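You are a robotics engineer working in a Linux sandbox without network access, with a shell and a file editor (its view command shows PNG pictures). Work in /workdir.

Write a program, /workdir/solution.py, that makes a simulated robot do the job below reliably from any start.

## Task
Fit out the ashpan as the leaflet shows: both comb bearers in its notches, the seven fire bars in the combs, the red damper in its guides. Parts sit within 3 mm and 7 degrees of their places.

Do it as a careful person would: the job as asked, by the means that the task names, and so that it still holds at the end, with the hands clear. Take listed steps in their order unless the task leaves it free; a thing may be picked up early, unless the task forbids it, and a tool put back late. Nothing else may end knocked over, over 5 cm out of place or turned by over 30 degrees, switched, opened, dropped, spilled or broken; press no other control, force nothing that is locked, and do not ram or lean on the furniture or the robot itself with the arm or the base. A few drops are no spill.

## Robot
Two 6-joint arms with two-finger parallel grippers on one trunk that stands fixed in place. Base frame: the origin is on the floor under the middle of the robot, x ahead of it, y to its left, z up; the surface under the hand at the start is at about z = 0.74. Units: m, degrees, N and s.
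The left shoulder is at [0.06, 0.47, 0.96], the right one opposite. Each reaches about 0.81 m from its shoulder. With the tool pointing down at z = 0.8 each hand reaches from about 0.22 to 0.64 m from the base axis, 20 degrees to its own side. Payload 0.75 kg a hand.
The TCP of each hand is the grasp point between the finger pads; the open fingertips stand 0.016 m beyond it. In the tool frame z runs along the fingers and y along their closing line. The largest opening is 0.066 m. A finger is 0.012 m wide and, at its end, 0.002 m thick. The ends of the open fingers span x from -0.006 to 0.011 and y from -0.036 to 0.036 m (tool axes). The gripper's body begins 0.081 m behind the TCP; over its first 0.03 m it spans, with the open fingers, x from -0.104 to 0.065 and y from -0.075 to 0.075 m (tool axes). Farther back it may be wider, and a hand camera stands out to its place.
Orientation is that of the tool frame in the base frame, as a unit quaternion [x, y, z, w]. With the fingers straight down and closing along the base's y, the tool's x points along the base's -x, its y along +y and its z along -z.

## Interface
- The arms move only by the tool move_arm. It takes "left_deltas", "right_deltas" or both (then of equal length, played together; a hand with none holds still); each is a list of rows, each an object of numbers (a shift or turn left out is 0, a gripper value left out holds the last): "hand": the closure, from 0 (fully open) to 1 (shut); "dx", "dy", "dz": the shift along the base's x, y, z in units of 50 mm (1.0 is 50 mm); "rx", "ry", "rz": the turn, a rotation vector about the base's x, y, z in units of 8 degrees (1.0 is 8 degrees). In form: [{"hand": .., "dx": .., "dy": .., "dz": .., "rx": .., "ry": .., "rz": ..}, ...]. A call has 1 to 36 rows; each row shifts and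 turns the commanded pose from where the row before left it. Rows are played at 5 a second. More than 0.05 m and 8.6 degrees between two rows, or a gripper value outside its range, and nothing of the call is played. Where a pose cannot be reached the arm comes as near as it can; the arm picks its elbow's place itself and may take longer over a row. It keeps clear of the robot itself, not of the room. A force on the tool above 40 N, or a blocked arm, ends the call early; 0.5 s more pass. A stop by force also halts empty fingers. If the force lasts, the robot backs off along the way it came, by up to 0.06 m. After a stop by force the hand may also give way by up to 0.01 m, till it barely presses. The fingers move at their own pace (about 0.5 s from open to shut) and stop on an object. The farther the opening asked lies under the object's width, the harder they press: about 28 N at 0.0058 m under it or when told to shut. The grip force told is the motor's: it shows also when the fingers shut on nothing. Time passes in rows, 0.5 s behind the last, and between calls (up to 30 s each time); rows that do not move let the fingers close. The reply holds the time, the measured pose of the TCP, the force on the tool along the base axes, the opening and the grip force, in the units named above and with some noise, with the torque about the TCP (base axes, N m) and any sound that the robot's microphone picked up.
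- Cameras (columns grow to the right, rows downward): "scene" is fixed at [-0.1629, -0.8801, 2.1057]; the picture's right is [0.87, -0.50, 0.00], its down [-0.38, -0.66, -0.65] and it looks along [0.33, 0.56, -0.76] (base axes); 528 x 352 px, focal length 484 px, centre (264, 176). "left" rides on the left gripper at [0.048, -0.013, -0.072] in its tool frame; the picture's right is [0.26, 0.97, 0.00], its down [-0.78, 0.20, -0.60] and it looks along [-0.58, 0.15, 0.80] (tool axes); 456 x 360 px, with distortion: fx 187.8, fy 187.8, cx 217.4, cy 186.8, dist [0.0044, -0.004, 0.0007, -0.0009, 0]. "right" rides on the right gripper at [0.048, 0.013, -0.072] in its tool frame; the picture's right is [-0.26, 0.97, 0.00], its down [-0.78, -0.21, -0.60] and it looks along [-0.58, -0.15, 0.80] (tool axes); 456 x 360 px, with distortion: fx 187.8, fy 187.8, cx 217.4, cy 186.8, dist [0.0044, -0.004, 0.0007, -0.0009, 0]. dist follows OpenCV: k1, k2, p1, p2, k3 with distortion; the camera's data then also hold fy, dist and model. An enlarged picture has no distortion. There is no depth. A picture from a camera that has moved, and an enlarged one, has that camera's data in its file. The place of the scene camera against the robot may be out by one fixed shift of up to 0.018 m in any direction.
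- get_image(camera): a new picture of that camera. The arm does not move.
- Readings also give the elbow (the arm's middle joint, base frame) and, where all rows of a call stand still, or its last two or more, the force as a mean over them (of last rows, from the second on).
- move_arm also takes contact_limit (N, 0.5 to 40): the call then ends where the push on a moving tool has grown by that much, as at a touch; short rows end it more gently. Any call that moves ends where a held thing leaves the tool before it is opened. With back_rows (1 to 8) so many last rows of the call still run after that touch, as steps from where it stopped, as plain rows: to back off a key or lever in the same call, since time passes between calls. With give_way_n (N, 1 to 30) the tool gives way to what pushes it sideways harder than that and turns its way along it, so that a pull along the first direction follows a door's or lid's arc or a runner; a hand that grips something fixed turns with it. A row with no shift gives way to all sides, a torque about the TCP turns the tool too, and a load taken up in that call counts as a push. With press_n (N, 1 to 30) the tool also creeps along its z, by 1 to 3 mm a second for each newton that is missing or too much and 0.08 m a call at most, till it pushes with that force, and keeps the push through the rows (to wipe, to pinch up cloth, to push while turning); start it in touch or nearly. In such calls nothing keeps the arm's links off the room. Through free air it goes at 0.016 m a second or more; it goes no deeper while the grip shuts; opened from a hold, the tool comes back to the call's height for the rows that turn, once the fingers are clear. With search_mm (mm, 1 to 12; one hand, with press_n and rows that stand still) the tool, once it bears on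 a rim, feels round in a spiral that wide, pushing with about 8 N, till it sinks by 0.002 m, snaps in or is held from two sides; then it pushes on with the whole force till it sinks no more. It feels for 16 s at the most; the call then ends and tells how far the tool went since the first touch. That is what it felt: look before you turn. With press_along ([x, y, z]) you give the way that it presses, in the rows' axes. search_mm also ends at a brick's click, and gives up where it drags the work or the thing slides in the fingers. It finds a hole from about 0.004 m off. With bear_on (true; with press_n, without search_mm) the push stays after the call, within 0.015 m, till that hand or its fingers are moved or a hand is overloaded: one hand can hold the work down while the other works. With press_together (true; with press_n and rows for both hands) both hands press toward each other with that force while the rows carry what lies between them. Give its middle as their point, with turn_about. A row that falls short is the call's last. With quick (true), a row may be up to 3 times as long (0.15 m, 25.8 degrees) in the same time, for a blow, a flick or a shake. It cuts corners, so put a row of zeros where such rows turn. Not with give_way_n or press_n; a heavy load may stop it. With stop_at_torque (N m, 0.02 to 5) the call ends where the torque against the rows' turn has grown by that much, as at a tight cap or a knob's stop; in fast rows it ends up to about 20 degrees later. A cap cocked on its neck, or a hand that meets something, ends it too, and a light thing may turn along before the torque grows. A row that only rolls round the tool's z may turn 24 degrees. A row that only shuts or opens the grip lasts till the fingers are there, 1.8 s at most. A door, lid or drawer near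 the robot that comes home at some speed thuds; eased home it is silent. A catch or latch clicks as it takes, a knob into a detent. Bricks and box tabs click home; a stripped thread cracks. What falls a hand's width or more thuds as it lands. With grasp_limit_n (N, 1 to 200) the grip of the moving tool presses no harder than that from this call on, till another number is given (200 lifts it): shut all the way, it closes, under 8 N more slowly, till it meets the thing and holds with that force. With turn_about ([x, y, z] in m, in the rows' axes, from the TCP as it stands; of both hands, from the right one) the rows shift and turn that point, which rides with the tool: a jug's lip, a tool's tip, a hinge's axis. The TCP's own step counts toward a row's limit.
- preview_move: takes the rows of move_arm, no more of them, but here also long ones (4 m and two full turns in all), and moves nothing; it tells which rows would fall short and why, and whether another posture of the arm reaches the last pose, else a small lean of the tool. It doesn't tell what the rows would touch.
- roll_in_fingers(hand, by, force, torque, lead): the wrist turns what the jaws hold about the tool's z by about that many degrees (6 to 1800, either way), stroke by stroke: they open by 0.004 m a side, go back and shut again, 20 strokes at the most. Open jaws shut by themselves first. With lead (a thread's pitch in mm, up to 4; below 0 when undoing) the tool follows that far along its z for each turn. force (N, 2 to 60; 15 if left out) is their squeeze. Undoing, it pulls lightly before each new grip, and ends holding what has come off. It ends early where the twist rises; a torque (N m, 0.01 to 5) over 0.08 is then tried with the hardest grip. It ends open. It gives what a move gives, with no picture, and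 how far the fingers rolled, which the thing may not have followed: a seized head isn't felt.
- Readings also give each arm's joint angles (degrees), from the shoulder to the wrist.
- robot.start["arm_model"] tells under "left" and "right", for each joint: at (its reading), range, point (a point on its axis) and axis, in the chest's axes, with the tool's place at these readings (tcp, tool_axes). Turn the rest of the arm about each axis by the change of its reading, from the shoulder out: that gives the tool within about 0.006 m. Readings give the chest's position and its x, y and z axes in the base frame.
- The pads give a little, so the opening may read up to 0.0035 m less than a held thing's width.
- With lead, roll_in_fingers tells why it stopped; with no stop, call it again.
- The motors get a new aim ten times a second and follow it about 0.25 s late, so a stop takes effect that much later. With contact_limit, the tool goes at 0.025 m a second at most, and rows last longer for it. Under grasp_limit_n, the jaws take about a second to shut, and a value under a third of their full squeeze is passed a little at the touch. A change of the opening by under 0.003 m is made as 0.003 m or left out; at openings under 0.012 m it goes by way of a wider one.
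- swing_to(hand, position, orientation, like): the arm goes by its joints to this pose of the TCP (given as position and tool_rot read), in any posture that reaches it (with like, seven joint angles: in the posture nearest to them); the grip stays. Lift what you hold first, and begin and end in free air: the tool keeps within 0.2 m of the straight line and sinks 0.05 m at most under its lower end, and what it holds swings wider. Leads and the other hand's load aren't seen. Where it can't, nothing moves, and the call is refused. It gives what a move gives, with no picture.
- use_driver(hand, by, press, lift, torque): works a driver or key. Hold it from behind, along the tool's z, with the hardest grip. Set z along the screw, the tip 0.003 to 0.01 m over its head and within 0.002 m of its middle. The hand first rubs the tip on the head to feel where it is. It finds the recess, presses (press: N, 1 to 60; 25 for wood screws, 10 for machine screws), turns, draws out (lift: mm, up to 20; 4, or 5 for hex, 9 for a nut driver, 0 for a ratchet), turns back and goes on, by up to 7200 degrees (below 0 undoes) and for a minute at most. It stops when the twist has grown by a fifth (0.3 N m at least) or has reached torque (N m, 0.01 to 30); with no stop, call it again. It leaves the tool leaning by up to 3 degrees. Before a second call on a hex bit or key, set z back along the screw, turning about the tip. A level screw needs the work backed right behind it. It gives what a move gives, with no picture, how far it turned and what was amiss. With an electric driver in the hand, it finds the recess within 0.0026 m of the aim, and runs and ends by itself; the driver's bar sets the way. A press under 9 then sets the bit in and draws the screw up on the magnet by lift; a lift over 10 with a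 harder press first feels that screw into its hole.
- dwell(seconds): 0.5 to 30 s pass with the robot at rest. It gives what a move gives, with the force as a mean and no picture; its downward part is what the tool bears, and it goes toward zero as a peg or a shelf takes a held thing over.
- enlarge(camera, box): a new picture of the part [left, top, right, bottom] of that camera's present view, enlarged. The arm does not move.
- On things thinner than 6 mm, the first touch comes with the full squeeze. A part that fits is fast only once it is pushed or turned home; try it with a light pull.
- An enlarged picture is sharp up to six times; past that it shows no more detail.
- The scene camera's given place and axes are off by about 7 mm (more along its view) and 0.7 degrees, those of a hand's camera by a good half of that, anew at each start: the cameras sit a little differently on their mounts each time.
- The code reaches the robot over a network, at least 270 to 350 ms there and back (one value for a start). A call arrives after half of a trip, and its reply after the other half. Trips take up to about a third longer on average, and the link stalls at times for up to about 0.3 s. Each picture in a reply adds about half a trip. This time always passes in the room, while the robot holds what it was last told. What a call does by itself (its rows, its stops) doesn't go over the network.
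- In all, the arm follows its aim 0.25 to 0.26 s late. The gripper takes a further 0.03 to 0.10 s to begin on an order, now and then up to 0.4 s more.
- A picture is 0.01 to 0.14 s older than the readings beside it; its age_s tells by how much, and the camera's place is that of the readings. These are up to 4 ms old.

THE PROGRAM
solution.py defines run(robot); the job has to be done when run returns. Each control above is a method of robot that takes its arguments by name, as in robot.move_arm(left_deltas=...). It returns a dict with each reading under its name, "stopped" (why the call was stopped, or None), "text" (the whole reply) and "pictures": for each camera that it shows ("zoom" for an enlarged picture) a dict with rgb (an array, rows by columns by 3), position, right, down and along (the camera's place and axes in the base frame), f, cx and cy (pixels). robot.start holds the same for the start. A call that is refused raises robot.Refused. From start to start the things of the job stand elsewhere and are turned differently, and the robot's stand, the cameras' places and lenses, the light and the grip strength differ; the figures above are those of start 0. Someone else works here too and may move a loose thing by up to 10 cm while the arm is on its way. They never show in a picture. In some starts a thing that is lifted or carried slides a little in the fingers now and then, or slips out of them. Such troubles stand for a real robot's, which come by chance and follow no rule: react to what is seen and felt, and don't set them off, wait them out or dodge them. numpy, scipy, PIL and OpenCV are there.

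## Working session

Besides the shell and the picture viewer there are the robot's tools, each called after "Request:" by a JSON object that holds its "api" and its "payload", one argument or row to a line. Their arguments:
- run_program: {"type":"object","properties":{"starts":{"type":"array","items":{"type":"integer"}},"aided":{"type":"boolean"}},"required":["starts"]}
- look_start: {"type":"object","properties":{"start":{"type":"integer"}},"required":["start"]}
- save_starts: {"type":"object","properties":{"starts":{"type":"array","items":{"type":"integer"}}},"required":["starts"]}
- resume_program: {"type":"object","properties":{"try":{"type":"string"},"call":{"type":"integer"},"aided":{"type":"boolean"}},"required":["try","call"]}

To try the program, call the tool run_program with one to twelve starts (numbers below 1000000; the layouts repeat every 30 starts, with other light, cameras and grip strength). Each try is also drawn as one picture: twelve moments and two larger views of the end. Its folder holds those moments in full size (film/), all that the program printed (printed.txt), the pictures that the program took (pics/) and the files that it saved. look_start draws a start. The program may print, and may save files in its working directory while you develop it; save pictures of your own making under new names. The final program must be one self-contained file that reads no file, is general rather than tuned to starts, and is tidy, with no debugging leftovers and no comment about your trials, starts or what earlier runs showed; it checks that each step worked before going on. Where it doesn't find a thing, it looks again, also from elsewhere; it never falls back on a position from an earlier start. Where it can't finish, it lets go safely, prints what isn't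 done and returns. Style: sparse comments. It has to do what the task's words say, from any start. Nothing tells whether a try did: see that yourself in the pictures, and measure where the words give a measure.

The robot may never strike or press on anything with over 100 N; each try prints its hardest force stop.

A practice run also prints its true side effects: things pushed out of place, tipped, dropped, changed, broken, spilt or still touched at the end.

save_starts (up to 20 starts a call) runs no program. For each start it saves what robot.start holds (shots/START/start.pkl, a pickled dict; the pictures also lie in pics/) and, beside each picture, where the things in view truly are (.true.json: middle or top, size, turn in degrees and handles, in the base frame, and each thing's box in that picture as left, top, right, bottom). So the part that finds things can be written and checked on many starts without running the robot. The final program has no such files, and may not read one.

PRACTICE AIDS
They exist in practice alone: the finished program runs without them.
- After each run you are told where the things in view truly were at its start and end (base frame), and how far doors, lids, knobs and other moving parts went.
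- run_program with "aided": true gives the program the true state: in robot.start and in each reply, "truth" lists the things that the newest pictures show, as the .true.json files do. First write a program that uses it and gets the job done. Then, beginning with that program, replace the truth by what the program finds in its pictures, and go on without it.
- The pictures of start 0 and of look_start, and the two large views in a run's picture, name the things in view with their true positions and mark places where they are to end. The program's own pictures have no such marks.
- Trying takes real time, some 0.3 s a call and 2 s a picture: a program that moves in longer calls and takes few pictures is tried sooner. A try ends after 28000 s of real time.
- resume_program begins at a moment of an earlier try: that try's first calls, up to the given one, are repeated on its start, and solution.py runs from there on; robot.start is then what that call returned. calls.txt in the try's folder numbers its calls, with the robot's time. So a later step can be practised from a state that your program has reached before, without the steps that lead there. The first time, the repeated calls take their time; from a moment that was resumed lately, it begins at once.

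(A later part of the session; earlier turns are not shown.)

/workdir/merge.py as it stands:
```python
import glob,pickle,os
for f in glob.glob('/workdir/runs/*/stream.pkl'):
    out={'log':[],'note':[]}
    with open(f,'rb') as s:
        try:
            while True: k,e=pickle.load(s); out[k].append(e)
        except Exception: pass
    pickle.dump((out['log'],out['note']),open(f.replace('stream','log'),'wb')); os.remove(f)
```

Request:
{"api": "run_program", "payload": {
  "starts": [61,62,64,65,66,67,69,70]
}}

```text
start 61: the program ran to its end; ended at 1148 s after 552 calls; force stops 8, the hardest at 52 N; side effects: none; picture: runs/023_start61/film.png
truly, at the start (base frame, m): ashpan middle [0.36, 0.028, 0.765], turned -83.0 degrees; comb bearer middle [0.345, -0.157, 0.775], turned 0.0 degrees; comb bearer middle [0.345, -0.19, 0.775], turned 0.0 degrees; fire bar middle [0.213, 0.371, 0.754], turned -74.0 degrees; fire bar middle [0.345, 0.28, 0.764], turned 0.0 degrees; fire bar middle [0.345, 0.247, 0.764], turned 0.0 degrees; fire bar middle [0.345, 0.214, 0.764], turned 0.0 degrees; fire bar middle [0.345, 0.181, 0.764], turned 0.0 degrees; fire bar middle [0.345, -0.091, 0.764], turned 0.0 degrees; fire bar middle [0.345, -0.124, 0.764], turned 0.0 degrees; damper slide middle [0.345, -0.223, 0.782], turned 0.0 degrees; firegrate leaflet middle [0.706, 0.15, 0.873], turned -91.0 degrees
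truly, at the end (base frame, m): ashpan middle [0.36, 0.028, 0.765], turned -83.0 degrees; comb bearer middle [0.299, 0.022, 0.782], turned -83.0 degrees; comb bearer middle [0.428, 0.038, 0.782], turned -83.0 degrees; fire bar middle [0.227, 0.399, 0.744], turned -72.0 degrees; fire bar middle [0.364, 0.03, 0.788], turned -173.0 degrees; fire bar middle [0.369, -0.012, 0.788], turned -173.0 degrees; fire bar middle [0.367, 0.01, 0.788], turned -173.0 degrees; fire bar middle [0.36, 0.05, 0.788], turned -173.0 degrees; fire bar middle [0.357, 0.093, 0.788], turned -173.0 degrees; fire bar middle [0.358, 0.072, 0.788], turned -173.0 degrees; damper slide middle [0.345, -0.223, 0.782], turned 0.0 degrees; scrap tray middle [0.525, 0.62, 0.754], turned -90.0 degrees; firegrate leaflet middle [0.706, 0.15, 0.873], turned -91.0 degrees
DRAG #281 bar11 left [187. 372. 755.] [ -2.   2. 107.] at [-21.  -1.   2.] by [76. 82.  0.]
DRAG #303 bar11 left [180. 369. 746.] [-85.   1. -76.] at [ 40.  -6. -13.] by [  5. -24.   0.]
#310 Looking again: stopped in row 7 (left hand): the force on the tool passed its limit at 40 N (the readings are from after the 
DRAG #379 bar11 left [185. 357. 745.] [-83.  -1. -75.] at [ 60.  -5. -13.] by [ 10. -47.   0.]
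#385 Looking again: stopped in row 5 (left hand): the force on the tool passed its limit at 43 N (the readings are from after the 
DRAG #399 bar11 left [185. 361. 744.] [-78.  -0. -74.] at [ 60.  -5. -13.] by [ 11. -39.   0.]
#405 Looking again: stopped in row 6 (left hand): the force on the tool passed its limit at 41 N (the readings are from after the 
DRAG #419 bar11 left [185. 364. 744.] [-80.  -1. -74.] at [ 40.  -7. -13.] by [23.  7.  0.]
#426 Looking again: stopped in row 8 (left hand): the force on the tool passed its limit at 42 N (the readings are from after the 
DRAG #440 bar11 left [180. 363. 746.] [-77.   1. -77.] at [ 40.  -7. -13.] by [31.  7.  0.]
DRAG #460 bar11 left [178. 363. 745.] [-82.  -0. -77.] at [ 40.  -7. -13.] by [-4. 16.  0.]
DRAG #481 bar11 left [202. 372. 742.] [ 81.   0. 111.] at [-60.   5. -13.] by [-20.  52.   0.]
#487 Looking again: stopped in row 6 (left hand): the force on the tool passed its limit at 43 N (the readings are from after the 
DRAG #501 bar11 left [201. 376. 745.] [ 81.  -1. 111.] at [-40.   5. -13.] by [-15.  -6.   0.]
#507 Looking again: stopped in row 6 (left hand): the force on the tool passed its limit at 52 N (the readings are from after the 
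DRAG #521 bar11 left [202. 383. 744.] [-82.   1. -70.] at [ 60.  -5. -13.] by [-16.  45.   0.]
#527 Looking again: stopped in row 6 (left hand): the force on the tool passed its limit at 48 N (the readings are from after the 
DRAG #541 bar11 left [202. 389. 744.] [-82.  -0. -70.] at [ 20.  -7. -13.] by [-8. 23.  0.]
#548 Looking again: stopped in row 7 (left hand): the force on the tool passed its limit at 40 N (the readings are from after the 
#552 Not done: fire bar 7, damper

start 62: the program ran to its end; ended at 855 s after 480 calls; force stops 0; side effects: none; picture: runs/023_start62/film.png
truly, at the start (base frame, m): ashpan middle [0.486, 0.003, 0.765], turned -84.0 degrees; comb bearer middle [0.495, -0.207, 0.775], turned 0.0 degrees; comb bearer middle [0.495, -0.24, 0.775], turned 0.0 degrees; fire bar middle [0.431, 0.372, 0.754], turned -44.0 degrees; fire bar middle [0.495, 0.23, 0.764], turned 0.0 degrees; fire bar middle [0.495, 0.197, 0.764], turned 0.0 degrees; fire bar middle [0.495, 0.164, 0.764], turned 0.0 degrees; fire bar middle [0.495, 0.131, 0.764], turned 0.0 degrees; fire bar middle [0.495, -0.141, 0.764], turned 0.0 degrees; fire bar middle [0.495, -0.174, 0.764], turned 0.0 degrees; damper slide middle [0.495, -0.273, 0.782], turned 0.0 degrees
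truly, at the end (base frame, m): ashpan middle [0.486, 0.003, 0.765], turned -84.0 degrees; comb bearer middle [0.425, -0.002, 0.782], turned 96.0 degrees; comb bearer middle [0.554, 0.011, 0.782], turned 96.0 degrees; fire bar middle [0.483, 0.067, 0.788], turned -174.0 degrees; fire bar middle [0.484, 0.046, 0.788], turned 6.0 degrees; fire bar middle [0.486, 0.025, 0.788], turned 6.0 degrees; fire bar middle [0.49, 0.005, 0.788], turned 5.0 degrees; fire bar middle [0.491, -0.016, 0.788], turned 6.0 degrees; fire bar middle [0.496, -0.058, 0.788], turned 6.0 degrees; fire bar middle [0.493, -0.037, 0.788], turned 6.0 degrees; damper slide middle [0.396, -0.006, 0.778], turned -85.0 degrees; scrap tray middle [0.675, 0.57, 0.754], turned -90.0 degrees
#199 Looking again: no bar is in sight
#480 All parts are in their places.

start 64: the program ran to its end; ended at 684 s after 381 calls; force stops 0; side effects: none; picture: runs/023_start64/film.png
truly, at the start (base frame, m): ashpan middle [0.451, -0.061, 0.765], turned 5.0 degrees; comb bearer middle [0.445, -0.257, 0.775], turned 0.0 degrees; comb bearer middle [0.445, -0.29, 0.775], turned 0.0 degrees; fire bar middle [0.445, 0.213, 0.764], turned 0.0 degrees; fire bar middle [0.445, 0.18, 0.764], turned 0.0 degrees; fire bar middle [0.445, 0.147, 0.764], turned 0.0 degrees; fire bar middle [0.37, 0.304, 0.754], turned 33.0 degrees; fire bar middle [0.445, 0.081, 0.764], turned 0.0 degrees; fire bar middle [0.445, -0.191, 0.764], turned 0.0 degrees; fire bar middle [0.445, -0.224, 0.764], turned 0.0 degrees; damper slide middle [0.445, -0.323, 0.782], turned 0.0 degrees; firegrate leaflet middle [0.737, -0.086, 0.873], turned -69.0 degrees
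truly, at the end (base frame, m): ashpan middle [0.451, -0.061, 0.765], turned 5.0 degrees; comb bearer middle [0.456, -0.122, 0.782], turned -174.0 degrees; comb bearer middle [0.443, 0.007, 0.782], turned -175.0 degrees; fire bar middle [0.47, -0.055, 0.788], turned -85.0 degrees; fire bar middle [0.386, -0.063, 0.788], turned -84.0 degrees; fire bar middle [0.428, -0.059, 0.788], turned -85.0 degrees; fire bar middle [0.449, -0.057, 0.788], turned 96.0 degrees; fire bar middle [0.407, -0.062, 0.788], turned -84.0 degrees; fire bar middle [0.491, -0.054, 0.788], turned 95.0 degrees; fire bar middle [0.513, -0.051, 0.788], turned -85.0 degrees; damper slide middle [0.459, -0.15, 0.778], turned -175.0 degrees; scrap tray middle [0.625, 0.52, 0.754], turned -90.0 degrees
#381 All parts are in their places.

start 65: the program ran to its end; ended at 712 s after 404 calls; force stops 0; side effects: none; picture: runs/023_start65/film.png
truly, at the start (base frame, m): ashpan middle [0.345, 0.003, 0.765], turned -7.0 degrees; comb bearer middle [0.345, -0.207, 0.775], turned 0.0 degrees; comb bearer middle [0.345, -0.24, 0.775], turned 0.0 degrees; fire bar middle [0.351, 0.318, 0.754], turned 42.0 degrees; fire bar middle [0.345, 0.23, 0.764], turned 0.0 degrees; fire bar middle [0.345, 0.197, 0.764], turned 0.0 degrees; fire bar middle [0.345, 0.164, 0.764], turned 0.0 degrees; fire bar middle [0.345, 0.131, 0.764], turned 0.0 degrees; fire bar middle [0.345, -0.141, 0.764], turned 0.0 degrees; fire bar middle [0.345, -0.174, 0.764], turned 0.0 degrees; damper slide middle [0.345, -0.273, 0.782], turned 0.0 degrees; firegrate leaflet middle [0.699, 0.006, 0.873], turned -103.0 degrees
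truly, at the end (base frame, m): ashpan middle [0.345, 0.004, 0.765], turned -7.0 degrees; comb bearer middle [0.336, -0.057, 0.782], turned 173.0 degrees; comb bearer middle [0.352, 0.071, 0.782], turned 173.0 degrees; fire bar middle [0.323, 0.01, 0.788], turned 83.0 degrees; fire bar middle [0.365, 0.005, 0.788], turned 83.0 degrees; fire bar middle [0.344, 0.008, 0.788], turned 83.0 degrees; fire bar middle [0.302, 0.012, 0.788], turned 83.0 degrees; fire bar middle [0.281, 0.015, 0.788], turned 83.0 degrees; fire bar middle [0.407, -0.001, 0.788], turned -97.0 degrees; fire bar middle [0.386, 0.002, 0.788], turned -97.0 degrees; damper slide middle [0.333, -0.086, 0.778], turned 173.0 degrees; scrap tray middle [0.525, 0.57, 0.754], turned -90.0 degrees
#242 Looking again: a part has slipped from the fingers
#404 All parts are in their places.

start 66: the program ran to its end; ended at 705 s after 393 calls; force stops 0; side effects: none; picture: runs/023_start66/film.png
truly, at the start (base frame, m): ashpan middle [0.433, 0.047, 0.765], turned -101.0 degrees; comb bearer middle [0.395, -0.157, 0.775], turned 0.0 degrees; comb bearer middle [0.395, -0.19, 0.775], turned 0.0 degrees; fire bar middle [0.449, 0.435, 0.754], turned 123.0 degrees; fire bar middle [0.395, 0.28, 0.764], turned 0.0 degrees; fire bar middle [0.395, 0.247, 0.764], turned 0.0 degrees; fire bar middle [0.395, 0.214, 0.764], turned 0.0 degrees; fire bar middle [0.395, 0.181, 0.764], turned 0.0 degrees; fire bar middle [0.395, -0.091, 0.764], turned 0.0 degrees; fire bar middle [0.395, -0.124, 0.764], turned 0.0 degrees; damper slide middle [0.395, -0.223, 0.782], turned 0.0 degrees
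truly, at the end (base frame, m): ashpan middle [0.433, 0.047, 0.765], turned -101.0 degrees; comb bearer middle [0.373, 0.059, 0.782], turned -101.0 degrees; comb bearer middle [0.501, 0.033, 0.782], turned -101.0 degrees; fire bar middle [0.449, 0.108, 0.788], turned -11.0 degrees; fire bar middle [0.432, 0.026, 0.788], turned 169.0 degrees; fire bar middle [0.438, 0.046, 0.788], turned 169.0 degrees; fire bar middle [0.441, 0.067, 0.788], turned 169.0 degrees; fire bar middle [0.446, 0.088, 0.788], turned 169.0 degrees; fire bar middle [0.426, -0.016, 0.788], turned 169.0 degrees; fire bar middle [0.429, 0.005, 0.788], turned -11.0 degrees; damper slide middle [0.345, 0.064, 0.778], turned -101.0 degrees; scrap tray middle [0.575, 0.62, 0.754], turned -90.0 degrees
#266 Looking again: a part has slipped from the fingers
#393 All parts are in their places.

start 67: the program ran to its end; ended at 692 s after 380 calls; force stops 0; side effects: none; picture: runs/023_start67/film.png
truly, at the start (base frame, m): ashpan middle [0.38, -0.011, 0.765], turned -171.0 degrees; comb bearer middle [0.395, -0.207, 0.775], turned 0.0 degrees; comb bearer middle [0.395, -0.24, 0.775], turned 0.0 degrees; fire bar middle [0.391, 0.298, 0.754], turned 179.0 degrees; fire bar middle [0.368, 0.368, 0.754], turned 30.0 degrees; fire bar middle [0.395, 0.197, 0.764], turned 0.0 degrees; fire bar middle [0.395, 0.164, 0.764], turned 0.0 degrees; fire bar middle [0.395, 0.131, 0.764], turned 0.0 degrees; fire bar middle [0.395, -0.141, 0.764], turned 0.0 degrees; fire bar middle [0.395, -0.174, 0.764], turned 0.0 degrees; damper slide middle [0.395, -0.273, 0.782], turned 0.0 degrees; firegrate leaflet middle [0.685, -0.06, 0.873], turned -90.0 degrees
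truly, at the end (base frame, m): ashpan middle [0.38, -0.011, 0.765], turned -171.0 degrees; comb bearer middle [0.392, -0.078, 0.782], turned -171.0 degrees; comb bearer middle [0.371, 0.05, 0.782], turned -171.0 degrees; fire bar middle [0.444, -0.005, 0.788], turned -81.0 degrees; fire bar middle [0.424, -0.008, 0.788], turned 99.0 degrees; fire bar middle [0.403, -0.012, 0.788], turned 99.0 degrees; fire bar middle [0.382, -0.014, 0.788], turned 99.0 degrees; fire bar middle [0.361, -0.018, 0.788], turned -81.0 degrees; fire bar middle [0.341, -0.02, 0.788], turned -81.0 degrees; fire bar middle [0.319, -0.024, 0.788], turned -81.0 degrees; damper slide middle [0.366, 0.078, 0.778], turned -171.0 degrees; scrap tray middle [0.575, 0.57, 0.754], turned -90.0 degrees
#287 Looking again: a part has slipped from the fingers
#380 All parts are in their places.

start 69: the program ran to its end; ended at 691 s after 369 calls; force stops 0; side effects: none; picture: runs/023_start69/film.png
truly, at the start (base frame, m): ashpan middle [0.43, 0.041, 0.765], turned -102.0 degrees; comb bearer middle [0.422, -0.255, 0.752], turned -8.0 degrees; comb bearer middle [0.395, -0.19, 0.775], turned 0.0 degrees; fire bar middle [0.439, 0.411, 0.754], turned -21.0 degrees; fire bar middle [0.395, 0.28, 0.764], turned 0.0 degrees; fire bar middle [0.395, 0.247, 0.764], turned 0.0 degrees; fire bar middle [0.395, 0.214, 0.764], turned 0.0 degrees; fire bar middle [0.395, 0.181, 0.764], turned 0.0 degrees; fire bar middle [0.395, -0.091, 0.764], turned 0.0 degrees; fire bar middle [0.395, -0.124, 0.764], turned 0.0 degrees; damper slide middle [0.395, -0.223, 0.782], turned 0.0 degrees
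truly, at the end (base frame, m): ashpan middle [0.43, 0.042, 0.765], turned -102.0 degrees; comb bearer middle [0.498, 0.028, 0.782], turned -102.0 degrees; comb bearer middle [0.371, 0.056, 0.782], turned -102.0 degrees; fire bar middle [0.431, 0.022, 0.788], turned 168.0 degrees; fire bar middle [0.435, 0.042, 0.788], turned 168.0 degrees; fire bar middle [0.438, 0.063, 0.788], turned 168.0 degrees; fire bar middle [0.444, 0.083, 0.788], turned 168.0 degrees; fire bar middle [0.448, 0.104, 0.788], turned 168.0 degrees; fire bar middle [0.425, 0.002, 0.788], turned -12.0 degrees; fire bar middle [0.421, -0.02, 0.788], turned -12.0 degrees; damper slide middle [0.342, 0.06, 0.778], turned -102.0 degrees; scrap tray middle [0.575, 0.62, 0.754], turned -90.0 degrees
#369 All parts are in their places.

start 70: the program ran to its end; ended at 672 s after 383 calls; force stops 0; side effects: none; picture: runs/023_start70/film.png
truly, at the start (base frame, m): ashpan middle [0.309, 0.053, 0.765], turned 5.0 degrees; comb bearer middle [0.345, -0.157, 0.775], turned 0.0 degrees; comb bearer middle [0.345, -0.19, 0.775], turned 0.0 degrees; fire bar middle [0.345, 0.313, 0.764], turned 0.0 degrees; fire bar middle [0.345, 0.28, 0.764], turned 0.0 degrees; fire bar middle [0.345, 0.247, 0.764], turned 0.0 degrees; fire bar middle [0.345, 0.214, 0.764], turned 0.0 degrees; fire bar middle [0.345, 0.181, 0.764], turned 0.0 degrees; fire bar middle [0.345, -0.091, 0.764], turned 0.0 degrees; fire bar middle [0.345, -0.124, 0.764], turned 0.0 degrees; damper slide middle [0.345, -0.223, 0.782], turned 0.0 degrees; firegrate leaflet middle [0.663, 0.144, 0.873], turned -73.0 degrees
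truly, at the end (base frame, m): ashpan middle [0.309, 0.053, 0.765], turned 5.0 degrees; comb bearer middle [0.314, -0.008, 0.782], turned -175.0 degrees; comb bearer middle [0.303, 0.121, 0.782], turned -175.0 degrees; fire bar middle [0.266, 0.054, 0.788], turned -85.0 degrees; fire bar middle [0.35, 0.06, 0.788], turned 95.0 degrees; fire bar middle [0.371, 0.062, 0.788], turned 95.0 degrees; fire bar middle [0.329, 0.059, 0.788], turned 95.0 degrees; fire bar middle [0.245, 0.052, 0.788], turned -85.0 degrees; fire bar middle [0.308, 0.056, 0.788], turned -85.0 degrees; fire bar middle [0.287, 0.056, 0.788], turned -85.0 degrees; damper slide middle [0.316, -0.037, 0.778], turned -175.0 degrees; scrap tray middle [0.525, 0.62, 0.754], turned -90.0 degrees; firegrate leaflet middle [0.663, 0.144, 0.873], turned -73.0 degrees
#383 All parts are in their places.
```

```bash
cd /workdir && python merge.py; ls; wc -l lib/*.py; cat mk.sh; cat ex.sh
```

```text
an1.py
an2.py
an3.py
an4.py
an5.py
an6.py
an7.py
ba2.pkl
cal1.pkl
cal1.py
cal2.py
cases.py
chk1.py
dev_ba.py
dev_ba2.py
dev_ba3.py
dev_cad.py
dev_hooks.py
dev_rect.py
dev_truth.py
devlog.py
ex.sh
fing1.py
fing2.py
hand_ov.py
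layouts.py
lib
merge.py
mk.sh
mkstates.py
mktruth.py
mont.py
old020
old021_lib
old022_lib
old023_lib
old_j_job.py
ov.py
pics
plot.py
replay.py
runs
shots
sol.py
solution.py
src
st
start0
state.py
t_25.py
t_col.py
t_cover.py
t_ekf.py
t_far.py
t_find.py
t_find2.py
t_find3.py
t_map.py
t_pan.py
t_plan.py
t_put.py
t_re.py
t_s11.py
t_shift.py
t_table.py
t_why.py
tools_layouts.py
v
verbose.txt
x_first.py
x_second.py
x_servo.py
x_servo2.py
x_servo3.py
x_servo4.py
x_stock.py
x_survey.py
x_zoom.py
  217 lib/a_geom.py
  252 lib/b_belief.py
  179 lib/c_arm.py
  129 lib/d_rig.py
   73 lib/e_route.py
  217 lib/f_find.py
  285 lib/g_plan.py
  184 lib/h_scout.py
  361 lib/j_job.py
 1897 total
#!/bin/bash
# mk.sh [extra files] : builds sol.py (library only) and solution.py
cd /workdir; cat lib/[a-z]_*.py > sol.py; cat sol.py "$@" > solution.py
#!/bin/bash
# ex.sh RUN FROM TO : verbose lines between call numbers, compact
python - "$@" <<'P'
import sys,re
run,a,b=sys.argv[1],int(sys.argv[2]),int(sys.argv[3]); n=0; full=len(sys.argv)>4
for l in open(f'/workdir/runs/{run}/verbose.txt'):
    m=re.search(r'#(\d+)',l)
    if m: n=int(m.group(1))
    if a<=n<=b and (full or (' look ' not in l and 'held off' not in l)): print(re.sub(r' +',' ',l.rstrip())[:200])
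P
```

```bash
cd /workdir && cat lib/a_geom.py lib/c_arm.py lib/e_route.py
```

```text
"""Fit out the ashpan: two comb bearers, seven fire bars, then the damper.

Models of the parts are matched to the edges in the hand cameras' pictures. One Kalman filter holds the
places of all things and the errors of both arms, so every look also calibrates the arm that took it.
"""
import collections
import contextlib
import copy
import functools
import itertools

import cv2
import numpy as np
from scipy.linalg import block_diag
from scipy.ndimage import maximum_filter1d
from scipy.optimize import linear_sum_assignment
from scipy.spatial import ConvexHull, cKDTree
from scipy.spatial.transform import Rotation

MM, DEG = 0.001, np.pi / 180
TABLE = 0.74
RANDOM = np.random.default_rng(0)


class Setback(Exception):
    """A step did not work; the job takes a new look and plans again."""


# ---------------------------------------------------------------- poses

def pose(shift=(0, 0, 0), turn=(0, 0, 0)):
    T = np.eye(4)
    T[:3, :3] = cv2.Rodrigues(np.array(turn, float))[0]
    T[:3, 3] = shift
    return T


def invert(T):
    out = np.eye(4)
    out[:3, :3], out[:3, 3] = T[:3, :3].T, -T[:3, :3].T @ T[:3, 3]
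    return out


def apply(T, points):
    return points @ T[:3, :3].T + T[:3, 3]


def raised(T, height):
    return pose((0, 0, height)) @ T


def step_between(A, B):
    """Shift and rotation vector, in the outer axes, that take pose A to pose B."""
    return np.r_[B[:3, 3] - A[:3, 3], Rotation.from_matrix(B[:3, :3] @ A[:3, :3].T).as_rotvec()]


def part_way(T, step, share):
    return pose(T[:3, 3] + share * step[:3], share * step[3:]) @ pose(-T[:3, 3]) @ T


def adjoint(T):
    R, out = T[:3, :3], np.zeros((6, 6))
    out[:3, :3] = out[3:, 3:] = R
    out[:3, 3:] = np.cross(T[:3, 3], R.T).T
    return out


def unit(v):
    return v / np.maximum(np.linalg.norm(v, axis=-1, keepdims=True), 1e-12)


def spread(shift, turn):
    """Standard deviations of a pose, from millimetres and degrees."""
    return np.r_[np.ones(3) * shift * MM, np.ones(3) * turn * DEG]


# ---------------------------------------------------------------- shapes, as unions of convex pieces in mm

class Shape:
    def __init__(self, pieces, spacing=2 * MM):
        self.pieces = [np.array(p, float) * MM for p in pieces]
        planes, lines = [], []
        for v in self.pieces:
            faces = ConvexHull(v).equations
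            faces = faces[np.unique(faces.round(5), axis=0, return_index=True)[1]]
            on = np.abs(v @ faces[:, :3].T + faces[:, 3]) < 1e-7
            planes.append(faces)
            lines += [(v[i], v[j]) for i, j in itertools.combinations(range(len(v)), 2) if (on[i] & on[j]).sum() > 1]
        most = max(map(len, planes))
        self.planes = np.array([np.vstack([f] + [f[:1]] * (most - len(f))) for f in planes])
        self.low, self.high = np.vstack(self.pieces).min(0), np.vstack(self.pieces).max(0)
        self.middle = (self.low + self.high) / 2
        self.sample_edges(lines, spacing)

    def sample_edges(self, lines, spacing):
        around = (np.arange(24)[:, None] + 0.37) * np.pi / 12
        rows = []
        for k, (a, b) in enumerate(lines):
            n = max(1, round(np.linalg.norm(b - a) / spacing))
            along = unit(b - a)
            across = unit(np.cross(along, (0.3, 0.5, 0.8)))
            ring = 0.05 * MM * (np.cos(around) * across + np.sin(around) * np.cross(along, across))
            points = a + (np.arange(n)[:, None] + 0.5) / n * (b - a)
            solid = (self.distance((points[:, None] + ring).reshape(-1, 3)) < 1e-9).reshape(n, 24).sum(1)
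            rows += [np.r_[p, (b - a) / n, k, s] for p, s in zip(points, solid) if s < 24 and abs(s - 12) > 1]
        rows = np.array(rows)
        rows = rows[np.sort(np.unique(rows[:, :3].round(4), axis=0, return_index=True)[1])]
        self.points, self.steps, self.line, self.convex = rows[:, :3], rows[:, 3:6], rows[:, 6], rows[:, 7] < 12
        self.rank = np.arange(len(rows)) * 0.618034 % 1
        self.cloud = np.vstack([self.points[self.convex][::2]] + self.pieces)

    def distance(self, points):
        return (self.planes[:, :, :3] @ points.T + self.planes[:, :, 3:]).max(1).min(0)

    def cast(self, origin, rays):
        """How far along each ray the shape is met, in ray lengths."""
        out = np.full(len(rays), np.inf)
        with np.errstate(all='ignore'):
            a, b = (self.low - origin) / rays, (self.high - origin) / rays
            near = np.minimum(a, b).max(1) <= np.maximum(a, b).min(1)
            slope = self.planes[:, :, :3] @ rays[near].T
            t = -(self.planes[:, :, :3] @ origin + self.planes[:, :, 3])[:, :, None] / slope
        enter, leave = np.where(slope < 0, t, -np.inf).max(1), np.where(slope >= 0, t, np.inf).min(1)
        out[near] = np.where((enter < leave) & (enter > 0), enter, np.inf).min(0)
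        return out


def clearance(first, second, limit):
    """Least distance, up to limit, between two lists of (shape, pose)."""
    for (a, A), (b, B) in itertools.product(first, second):
        centres = apply(A, a.middle) - apply(B, b.middle)
        if np.linalg.norm(centres) - (np.linalg.norm(a.high - a.low) + np.linalg.norm(b.high - b.low)) / 2 > limit:
            continue
        for mover, solid, T in ((a, b, invert(B) @ A), (b, a, invert(A) @ B)):
            points = apply(T, mover.cloud)
            points = points[((points > solid.low - limit) & (points < solid.high + limit)).all(1)]
            if len(points):
                limit = min(limit, solid.distance(points).min())
    return limit


def box(x0, x1, y0, y1, z0, z1):
    return np.array(list(itertools.product((x0, x1), (y0, y1), (z0, z1))), float)


def slab_xz(outline, y0, y1):
    return np.array([(x, y, z) for x, z in outline for y in (y0, y1)], float)


def slab_yz(outline, x0, x1):
    return np.array([(x, y, z) for y, z in outline for x in (x0, x1)], float)


def mirrored(pieces, axis):
    return pieces + [p * np.where(np.arange(3) == axis, -1, 1) for p in pieces]


def teeth(slots, end, floor, top, narrow, wide):
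    """Outlines of the teeth that stand between tapered slots."""
    feet = [-end] + [s + d for s in slots for d in (-narrow, narrow)] + [end]
    tops = [-end] + [s + d for s in slots for d in (-wide, wide)] + [end]
    return [[(feet[i], floor), (feet[i + 1], floor), (tops[i + 1], top), (tops[i], top)] for i in range(0, len(feet), 2)]


def pan_pieces():
    side = [box(78.2, 81, -91, 91, 0, 40), box(48.2, 78.2, -91, -88.2, 12, 38.6),
            box(58, 66, -95.6, -91, 3.8, 42), box(51, 66, -98.1, -95.6, 3.8, 43.5)]
    side += mirrored([slab_yz([(69.8, 40), (91, 40), (91, 50), (71.2, 50), (69.8, 48.3)], 78.2, 81)], 1)
    side.append(slab_yz([(s * y, z) for y, z in ((60.2, 40), (60.2, 48.3), (58.8, 50)) for s in (-1, 1)], 78.2, 81))
    return mirrored(side, 0) + [box(-78.2, 78.2, -88.2, 88.2, 0, 3), box(-78.2, 78.2, 88.2, 91, 0, 50),
                                box(-78.2, 78.2, -91, -88.2, 0, 12), box(-78.2, 78.2, -91, -88.2, 38.6, 50),
                                box(-66, 66, -98.1, -91, 0, 3.8)]


def bar_pieces():
    outlines = [(85, 0), (85, 15)], [(60, 15), (57, 22.5), (28.5, 26.6), (3, 28)]
    return [[(a * x, b * (6 - z / 7), -z) for x, z in o for a in (-1, 1) for b in (-1, 1)] for o in outlines]


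def bearer_pieces():
    back = [box(-88, 88, -4, 4, -14.5, -9), slab_xz([(-76.8, -14.5), (76.8, -14.5), (72.6, -25), (-72.6, -25)], -4, 4)]
    return back + [slab_xz(t, -4, 4) for t in teeth(range(-63, 64, 21), 88, -9, 0, 4.5, 6.9)]


def damper_pieces():
    plate = [(s * x, z) for x, z in ((57, -24), (57, -64), (53.5, -68)) for s in (-1, 1)]
    return [slab_xz(plate, -1.5, 1.5), box(-16, 16, -1.5, 1.5, -24, 0)]


RACK_SLOTS = range(-66, 67, 33)
IN_RACK = {'bar': 38, 'bearer': 47, 'damper': 76}


def rack_pieces():
    rail = [box(62, 70, -78, 78, 8, 22)] + [slab_yz(t, 62, 70) for t in teeth(RACK_SLOTS, 78, 22, 28, 4.2, 6.2)]
    return mirrored(rail, 0) + [box(-76, 76, -80, 80, 0, 8)]


def finger_pieces(side):
    wedge = [(x, y, 16) for x in (-1.2, 8.6) for y in (0, 1.8)] + [(x, y, -34) for x in (-19.1, 18.7) for y in (5, 23.8)]
    return [np.array(wedge) * (1, side, 1)]


def knuckle_pieces(side):
    layers = (-24, -15, 15, 6, 23), (-33, -20, 22, 6, 33), (-45, -24, 24, 7, 39), (-81, -24, 22, 7, 39)
    return [[(x, side * y, z) for z, x0, x1, y0, y1 in layers for x in (x0, x1) for y in (y0, y1)]]


SHAPES = {'pan': Shape(pan_pieces()), 'rack': Shape(rack_pieces()), 'bar': Shape(bar_pieces()),
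          'bearer': Shape(bearer_pieces()), 'damper': Shape(damper_pieces())}
FINGERS = {s: Shape(finger_pieces(s)) for s in (-1, 1)}
KNUCKLES = {s: Shape(knuckle_pieces(s), 4 * MM) for s in (-1, 1)}
PALM = Shape([box(-28, 28, -75, 75, -112, -81), box(28, 70, -25, 25, -102, -70), box(-115, -25, -25, 25, -162, -98),
              box(-30, 30, -30, 30, -225, -112)], 4 * MM)
FOREARM = Shape([box(-25, 300, -32, 32, -25, 25)], 8 * MM)
UPPER_ARM = Shape([box(-25, 75, -35, 35, -25, 320)], 8 * MM)
TIP = np.array([3.7, 0, 16]) * MM


# ---------------------------------------------------------------- arms

UPPER, OFFSET, FORE, HAND = 0.3, 0.06, 0.3, 0.2
TOOL_AXES = pose((HAND, 0, 0), (0, np.pi / 2, 0))
MOUNTS = {'left': pose((0.0481, -0.0128, -0.0717), (-0.5433, -0.4187, 1.2633)),
          'right': pose((0.0481, 0.0128, -0.0717), (-0.4479, -0.5826, 1.7585))}
JOINT_AXES = (2, 1, 1, 0, 1, 0)
WIDEST = 0.066
MASSES = {'bar': 0.27, 'bearer': 0.2, 'damper': 0.1}


def joint_frames(q):
    """The frame of each joint and of the tool, from the shoulder."""
    shifts = (0, 0, 0), (0, 0, 0), (OFFSET, 0, UPPER), (0, 0, 0), (FORE, 0, 0), (0, 0, 0)
    frames = [np.eye(4)]
    for shift, axis, angle in zip(shifts, JOINT_AXES, q - np.array([0, 0, np.pi / 2, 0, 0, 0])):
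        frames.append(frames[-1] @ pose(shift, np.eye(3)[axis] * angle))
    return frames[1:] + [frames[-1] @ TOOL_AXES]


def joint_twists(frames, about):
    axes = np.array([F[:3, k] for F, k in zip(frames, JOINT_AXES)])
    return np.vstack([np.cross(axes, about - np.array([F[:3, 3] for F in frames[:6]])).T, axes.T])


def joint_angles(T):
    """Angles that put the tool at T from the shoulder, elbow up; out of reach the arm is straight."""
    W = T @ invert(TOOL_AXES)
    x, y, z = W[:3, 3]
    upper, crank = np.hypot(UPPER, OFFSET), np.arctan2(OFFSET, UPPER)
    bend = np.arccos(np.clip((x * x + y * y + z * z - upper ** 2 - FORE ** 2) / (2 * upper * FORE), -1, 1))
    lift = np.arctan2(np.hypot(x, y), z) - np.arctan2(FORE * np.sin(bend), upper + FORE * np.cos(bend))
    swing = np.arctan2(y, x)
    M = (pose(turn=(0, np.pi / 2 - lift - bend, 0)) @ pose(turn=(0, 0, -swing)) @ W)[:3, :3]
    return np.array([swing, lift - crank, bend + crank, np.arctan2(M[1, 0], -M[2, 0]),
                     np.arccos(np.clip(M[0, 0], -1, 1)), np.arctan2(M[0, 1], M[0, 2])])


class Joints(Frame):
    """The chain from shoulder to tool; its six errors are the offsets of the joint readings."""

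    def __init__(self, belief, parent):
        super().__init__(belief, parent, None, np.array([0.7, 1, 1, 2, 2.5, 2.5]) * DEG)
        self.q, self.offset = np.zeros(6), np.zeros(6)

    def nudge(self, change):
        self.offset = self.offset + change

    def frames(self, q):
        base = self.parent.pose()
        return [base @ F for F in joint_frames(q + self.offset)]

    def pose(self):
        return self.frames(self.q)[-1]

    def twists(self):
        return joint_twists(self.frames(self.q), np.zeros(3))


class Lag:
    """Learns how far each joint stays behind its command, through weight and friction."""
    BAND = np.array([0.32, 0.8, 0.42, 0.2, 0.25, 0.22]) * DEG
    GIVE = np.array([0, -0.115, -0.12, -0.8, -0.8, 0]) * DEG
    LEAST_STEP = np.array([0.06, 0.08, 0.14, 0.14, 0.16, 0.16]) * DEG

    def __init__(self):
        self.gain = np.c_[np.zeros(6), self.GIVE, self.BAND]
        self.P = np.diag(np.c_[0.3 * self.BAND, 0.2 * self.GIVE, 0.25 * self.BAND].ravel() ** 2)

    @staticmethod
    def terms(q, way, load):
        frames = joint_frames(q)
        masses = ((2, 0.93, apply(frames[1], np.array([0.02, 0, 0.2]))), (3, 0.8, apply(frames[2], np.array([0.15, 0, 0]))),
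                  (6, 1.15, apply(frames[6], np.array([-0.008, 0, -0.125]))), (6, load, frames[6][:3, 3]))
        torque = sum(-9.81 * m * joint_twists(frames, at)[2] * (np.arange(6) < n) for n, m, at in masses)
        return np.c_[np.ones(6), torque, way]

    def command(self, q, way, load):
        return q + (self.gain * self.terms(q, way, load)).sum(1)

    def learn(self, goal, reached, way, load, travel):
        frames = joint_frames(goal)
        noise = np.linalg.pinv(joint_twists(frames, frames[-1][:3, 3]) / spread(0.6, 0.2)[:, None])
        R = noise @ noise.T + np.diag(np.where(np.abs(way) < 1, DEG, 0.06 * DEG) ** 2)
        A = block_diag(*self.terms(goal, way, load))
        self.P += np.diag(np.outer(self.BAND * min(0.06, 0.02 + travel / 2), (1, 0, 0.5)).ravel() ** 2)
        K = self.P @ A.T @ np.linalg.inv(A @ self.P @ A.T + R)
        self.gain += (K @ np.clip(goal - reached, -0.7 * DEG, 0.7 * DEG)).reshape(6, 3)
        self.P -= K @ A @ self.P


class Arm:
    LOW = np.array([-100, -60, 27, -120, 15, -168]) * DEG
    HIGH = np.array([100, 66, 165, 120, 120, 168]) * DEG

    def __init__(self, belief, start, side):
        self.side, self.sign = side, 1 if side == 'left' else -1
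        self.mirror = np.array([-self.sign, 1, 1, -self.sign, 1, -self.sign])
        self.shoulder = pose(np.add(start['arm_model'][side]['point'][1], start['chest position']))
        self.joints = Joints(belief, Frame(belief, None, self.shoulder, spread(8, 0.3)))
        self.tool = Frame(belief, self.joints, np.eye(4), spread((0.5, 0.5, 1), 0.1))
        self.camera = Frame(belief, self.tool, MOUNTS[side], spread(4, 0.4))
        self.lag, self.bias, self.first_picture = Lag(), np.zeros(3), Picture(start['pictures'][side])
        self.commanded = self.held = self.grip = None
        self.read(start)

    def read(self, reply):
        """Joint angles from all readings together, which is finer than any one of them."""
        q = np.delete(reply[self.side + '_joint angles'], 2) * self.mirror * DEG
        told = pose(reply[self.side + '_position'] - self.bias, Rotation.from_quat(reply[self.side + '_tool_rot']).as_rotvec())
        told, frames = invert(self.shoulder) @ told, joint_frames(q)
        J = joint_twists(frames, frames[-1][:3, 3]) / spread(0.15, 0.07)[:, None]
        miss = step_between(frames[-1], told) / spread(0.15, 0.07)
        self.joints.q = q + np.linalg.solve(J.T @ J + np.eye(6) / (0.05 * DEG) ** 2, J.T @ miss)
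        self.gap = reply[self.side + '_finger_gap']

    def read_picture(self, picture):
        told = invert(self.shoulder) @ picture.told @ invert(MOUNTS[self.side])
        self.bias += 0.2 * np.clip(self.nominal(self.joints.q)[:3, 3] - (self.shoulder @ told)[:3, 3], -MM / 2, MM / 2)
        self.joints.q = joint_angles(told)

    def nominal(self, q):
        return self.shoulder @ joint_frames(q)[-1]

    def pose_at(self, q):
        return self.joints.frames(q)[-1] @ self.tool.local

    def solve(self, T):
        return joint_angles(invert(self.joints.parent.local) @ T @ invert(self.tool.local)) - self.joints.offset

    def slack(self, q):
        """How far the joints are from their limits, the elbow from being stretched."""
        return np.minimum(q + self.joints.offset * (0, 0, 1, 0, 0, 0) - self.LOW, self.HIGH - q)

    def allows(self, q, margin=0):
        return self.slack(q).min() > margin

    def load(self):
        return MASSES[self.held.kind] if self.held else 0

    def lost_load(self):
        return self.held is not None and self.gap < 0.3 * self.grip.width

    def solids(self, q=None, gap=None):
        frames = self.joints.frames(self.joints.q if q is None else q)
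        hand = hand_solids(frames[-1] @ self.tool.local, self.gap if gap is None else gap)
        return hand + [(FOREARM, frames[3]), (UPPER_ARM, frames[1])]

    def rows_to(self, q):
        goal = self.nominal(q)
        step = step_between(self.commanded, goal) / spread(50, 8)
        n = int(max(np.linalg.norm(step[:3]) / 0.98, np.linalg.norm(step[3:]) / 1.05)) + 1
        self.commanded = goal
        return [dict(zip(('dx', 'dy', 'dz', 'rx', 'ry', 'rz'), map(float, step / n)))] * n

    def rows(self, path, pace):
        """Rows along a path of joint angles, eased in and out, that push each joint through its friction."""
        path = np.array([self.joints.q] + list(path))
        poses = [self.nominal(q) for q in path]
        steps = np.array([step_between(A, B) for A, B in zip(poses, poses[1:])])
        cost = np.maximum(np.linalg.norm(steps[:, :3], axis=1) / pace,
                          np.linalg.norm(steps[:, 3:], axis=1) / min(7.5 * DEG, 6 * pace))
        arc = np.r_[0, np.cumsum(cost + 1e-9)]
        count = int(arc[-1]) + 2
        speed = np.minimum(1, np.minimum(np.arange(1, count + 1) / 2, (np.arange(count, 0, -1) - 0.4) / 2.6))
        marks = np.cumsum(speed) / speed.sum() * arc[-1]
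        stops = np.array([np.interp(marks, arc, joint) for joint in path.T]).T
        rows, way = [], np.zeros(6)
        for before, q in zip(np.vstack([path[:1], stops]), stops):
            way = np.clip(way + (q - before) / Lag.LEAST_STEP, -1, 1)
            rows += self.rows_to(self.lag.command(q, way, self.load()))
        self.aim = stops[-1], way, np.abs(path[-1] - path[0]).max()
        return rows + [{}]


def hand_solids(T, gap):
    return [(part[s], T @ pose((0, s * gap / 2, 0))) for part in (FINGERS, KNUCKLES) for s in (-1, 1)] + [(PALM, T)]

    # ------------------------------------------------------------ keeping clear

    def around(self, but):
        return [thing.solid() for thing in self.known() if thing is not but]

    def clear(self, arm, T, gap, but, need):
        """Whether the arm, with its tool at T, keeps off the furniture and that far from all things but one."""
        solids = arm.solids(arm.solve(T), gap)
        return self.open_room(solids[:5]) > 1.5 * MM and clearance(solids, self.around(but), need + MM) > need

    def apart(self, thing, T, limit):
        """How far a thing at the pose T would stay from all others that it doesn't carry."""
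        return clearance([(thing.shape, T)], [t.solid() for t in self.known() if thing not in (t, t.parent)], limit)

    def room(self, arm, q):
        """How clear the arm and its load stay; the other arm counts at half its distance."""
        solids = arm.solids(q) + ([(arm.held.shape, arm.pose_at(q) @ arm.held.local)] if arm.held else [])
        limit = clearance(solids, self.around(arm.held), min(0.03, self.open_room(solids[:5] + solids[7:])))
        return clearance(solids, self.other(arm).solids(), 2 * limit) / 2 if limit > 0 else limit

    def note_room(self, thing):
        """Where a thing of the job stands, the leaflet does not."""
        points = apply(thing.pose(), thing.shape.cloud)
        self.backdrop.append((points[:, 1].max(), points[:, 1].min(), points[:, 0].max()))

    def on_table(self, shape, T):
        """Whether a thing at T keeps off the table's near and right edges, which run close by the racks."""
        low = apply(T, shape.cloud).min(0)[:2]
        return any((low > rack.middle()[:2] - (0.18, 0.11)).all() for rack in self.known() if rack.kind == 'rack')

    def open_room(self, solids):
        """Distance to the table, to the robot's own stand and to the space behind the work, where the leaflet leans."""
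        x, y, z = np.vstack([apply(T, shape.cloud) for shape, T in solids]).T
        back = np.full(len(x), 0.56)
        for left, right, far in self.backdrop:
            back = np.where((y > right - 0.1) & (y < left + 0.1), np.maximum(back, far + 0.04), back)
        stand = np.maximum.reduce([x - 0.185, z - 0.865, 0.8 - z])
        return min((z - TABLE).min() + 2 * MM, (back + 0.45 * (z - TABLE) - x).min(), stand.min())

    def route(self, arm, goal):
        """A clear path of joint angles to the goal, or None. It may be tight only near ends that are."""
        start = arm.joints.q
        moved = np.linalg.norm((arm.nominal(goal) - arm.nominal(start))[:3, 3])
        t = np.linspace(0, 1, int(max(6, moved / 0.015, np.abs(goal - start).max() / (5 * DEG))) + 1)[1:, None]
        need = np.minimum(0.018, np.minimum(*(0.9 * self.room(arm, q) - 1.5 * MM + 0.08 * moved * gone
                                              for q, gone in ((start, t[:, 0]), (goal, 1 - t[:, 0])))))
        margin = min(-8 * DEG, arm.slack(start).min() - DEG, arm.slack(goal).min() - DEG)
        lifts = [np.array([0, -back, fold, 0, back - fold, 0]) for back, fold in ((0, 0), (5, 1), (11, 4), (20, 13), (35, 30), (55, 50))]
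        for detour in lifts + [lifts[k % 6] + RANDOM.normal(size=6) * (20, 8, 12, 20, 20, 30) for k in range(90)]:
            path = start + t * (goal - start) + np.minimum(1, 3.5 * np.minimum(t, 1 - t)) * detour * DEG
            if all(arm.allows(path[i], margin) and self.room(arm, path[i]) >= need[i] for i in RANDOM.permutation(len(t))):
                return path
        return None

    def go(self, arm, goal):
        path = self.route(arm, goal)
        if path is None:
            raise Setback(f'the {arm.side} arm finds no clear way')
        self.follow(arm, path)


def facing(yaw, lean):
    """Tool orientation: the camera looks toward yaw, and a positive lean turns it further down."""
    return pose(turn=(0, 0, yaw)) @ pose(turn=(0, lean + np.pi, 0))


def viewpoint(arm, spot, distance, yaw, lean):
    """Joint angles that show the spot in the part of the picture that the fingers leave free."""
    T = facing(yaw, lean)
    camera = T @ arm.camera.local
    T[:3, 3] = spot - apply(camera, distance * unit(np.array([0, -0.55, 1])))
    return arm.solve(T)
```

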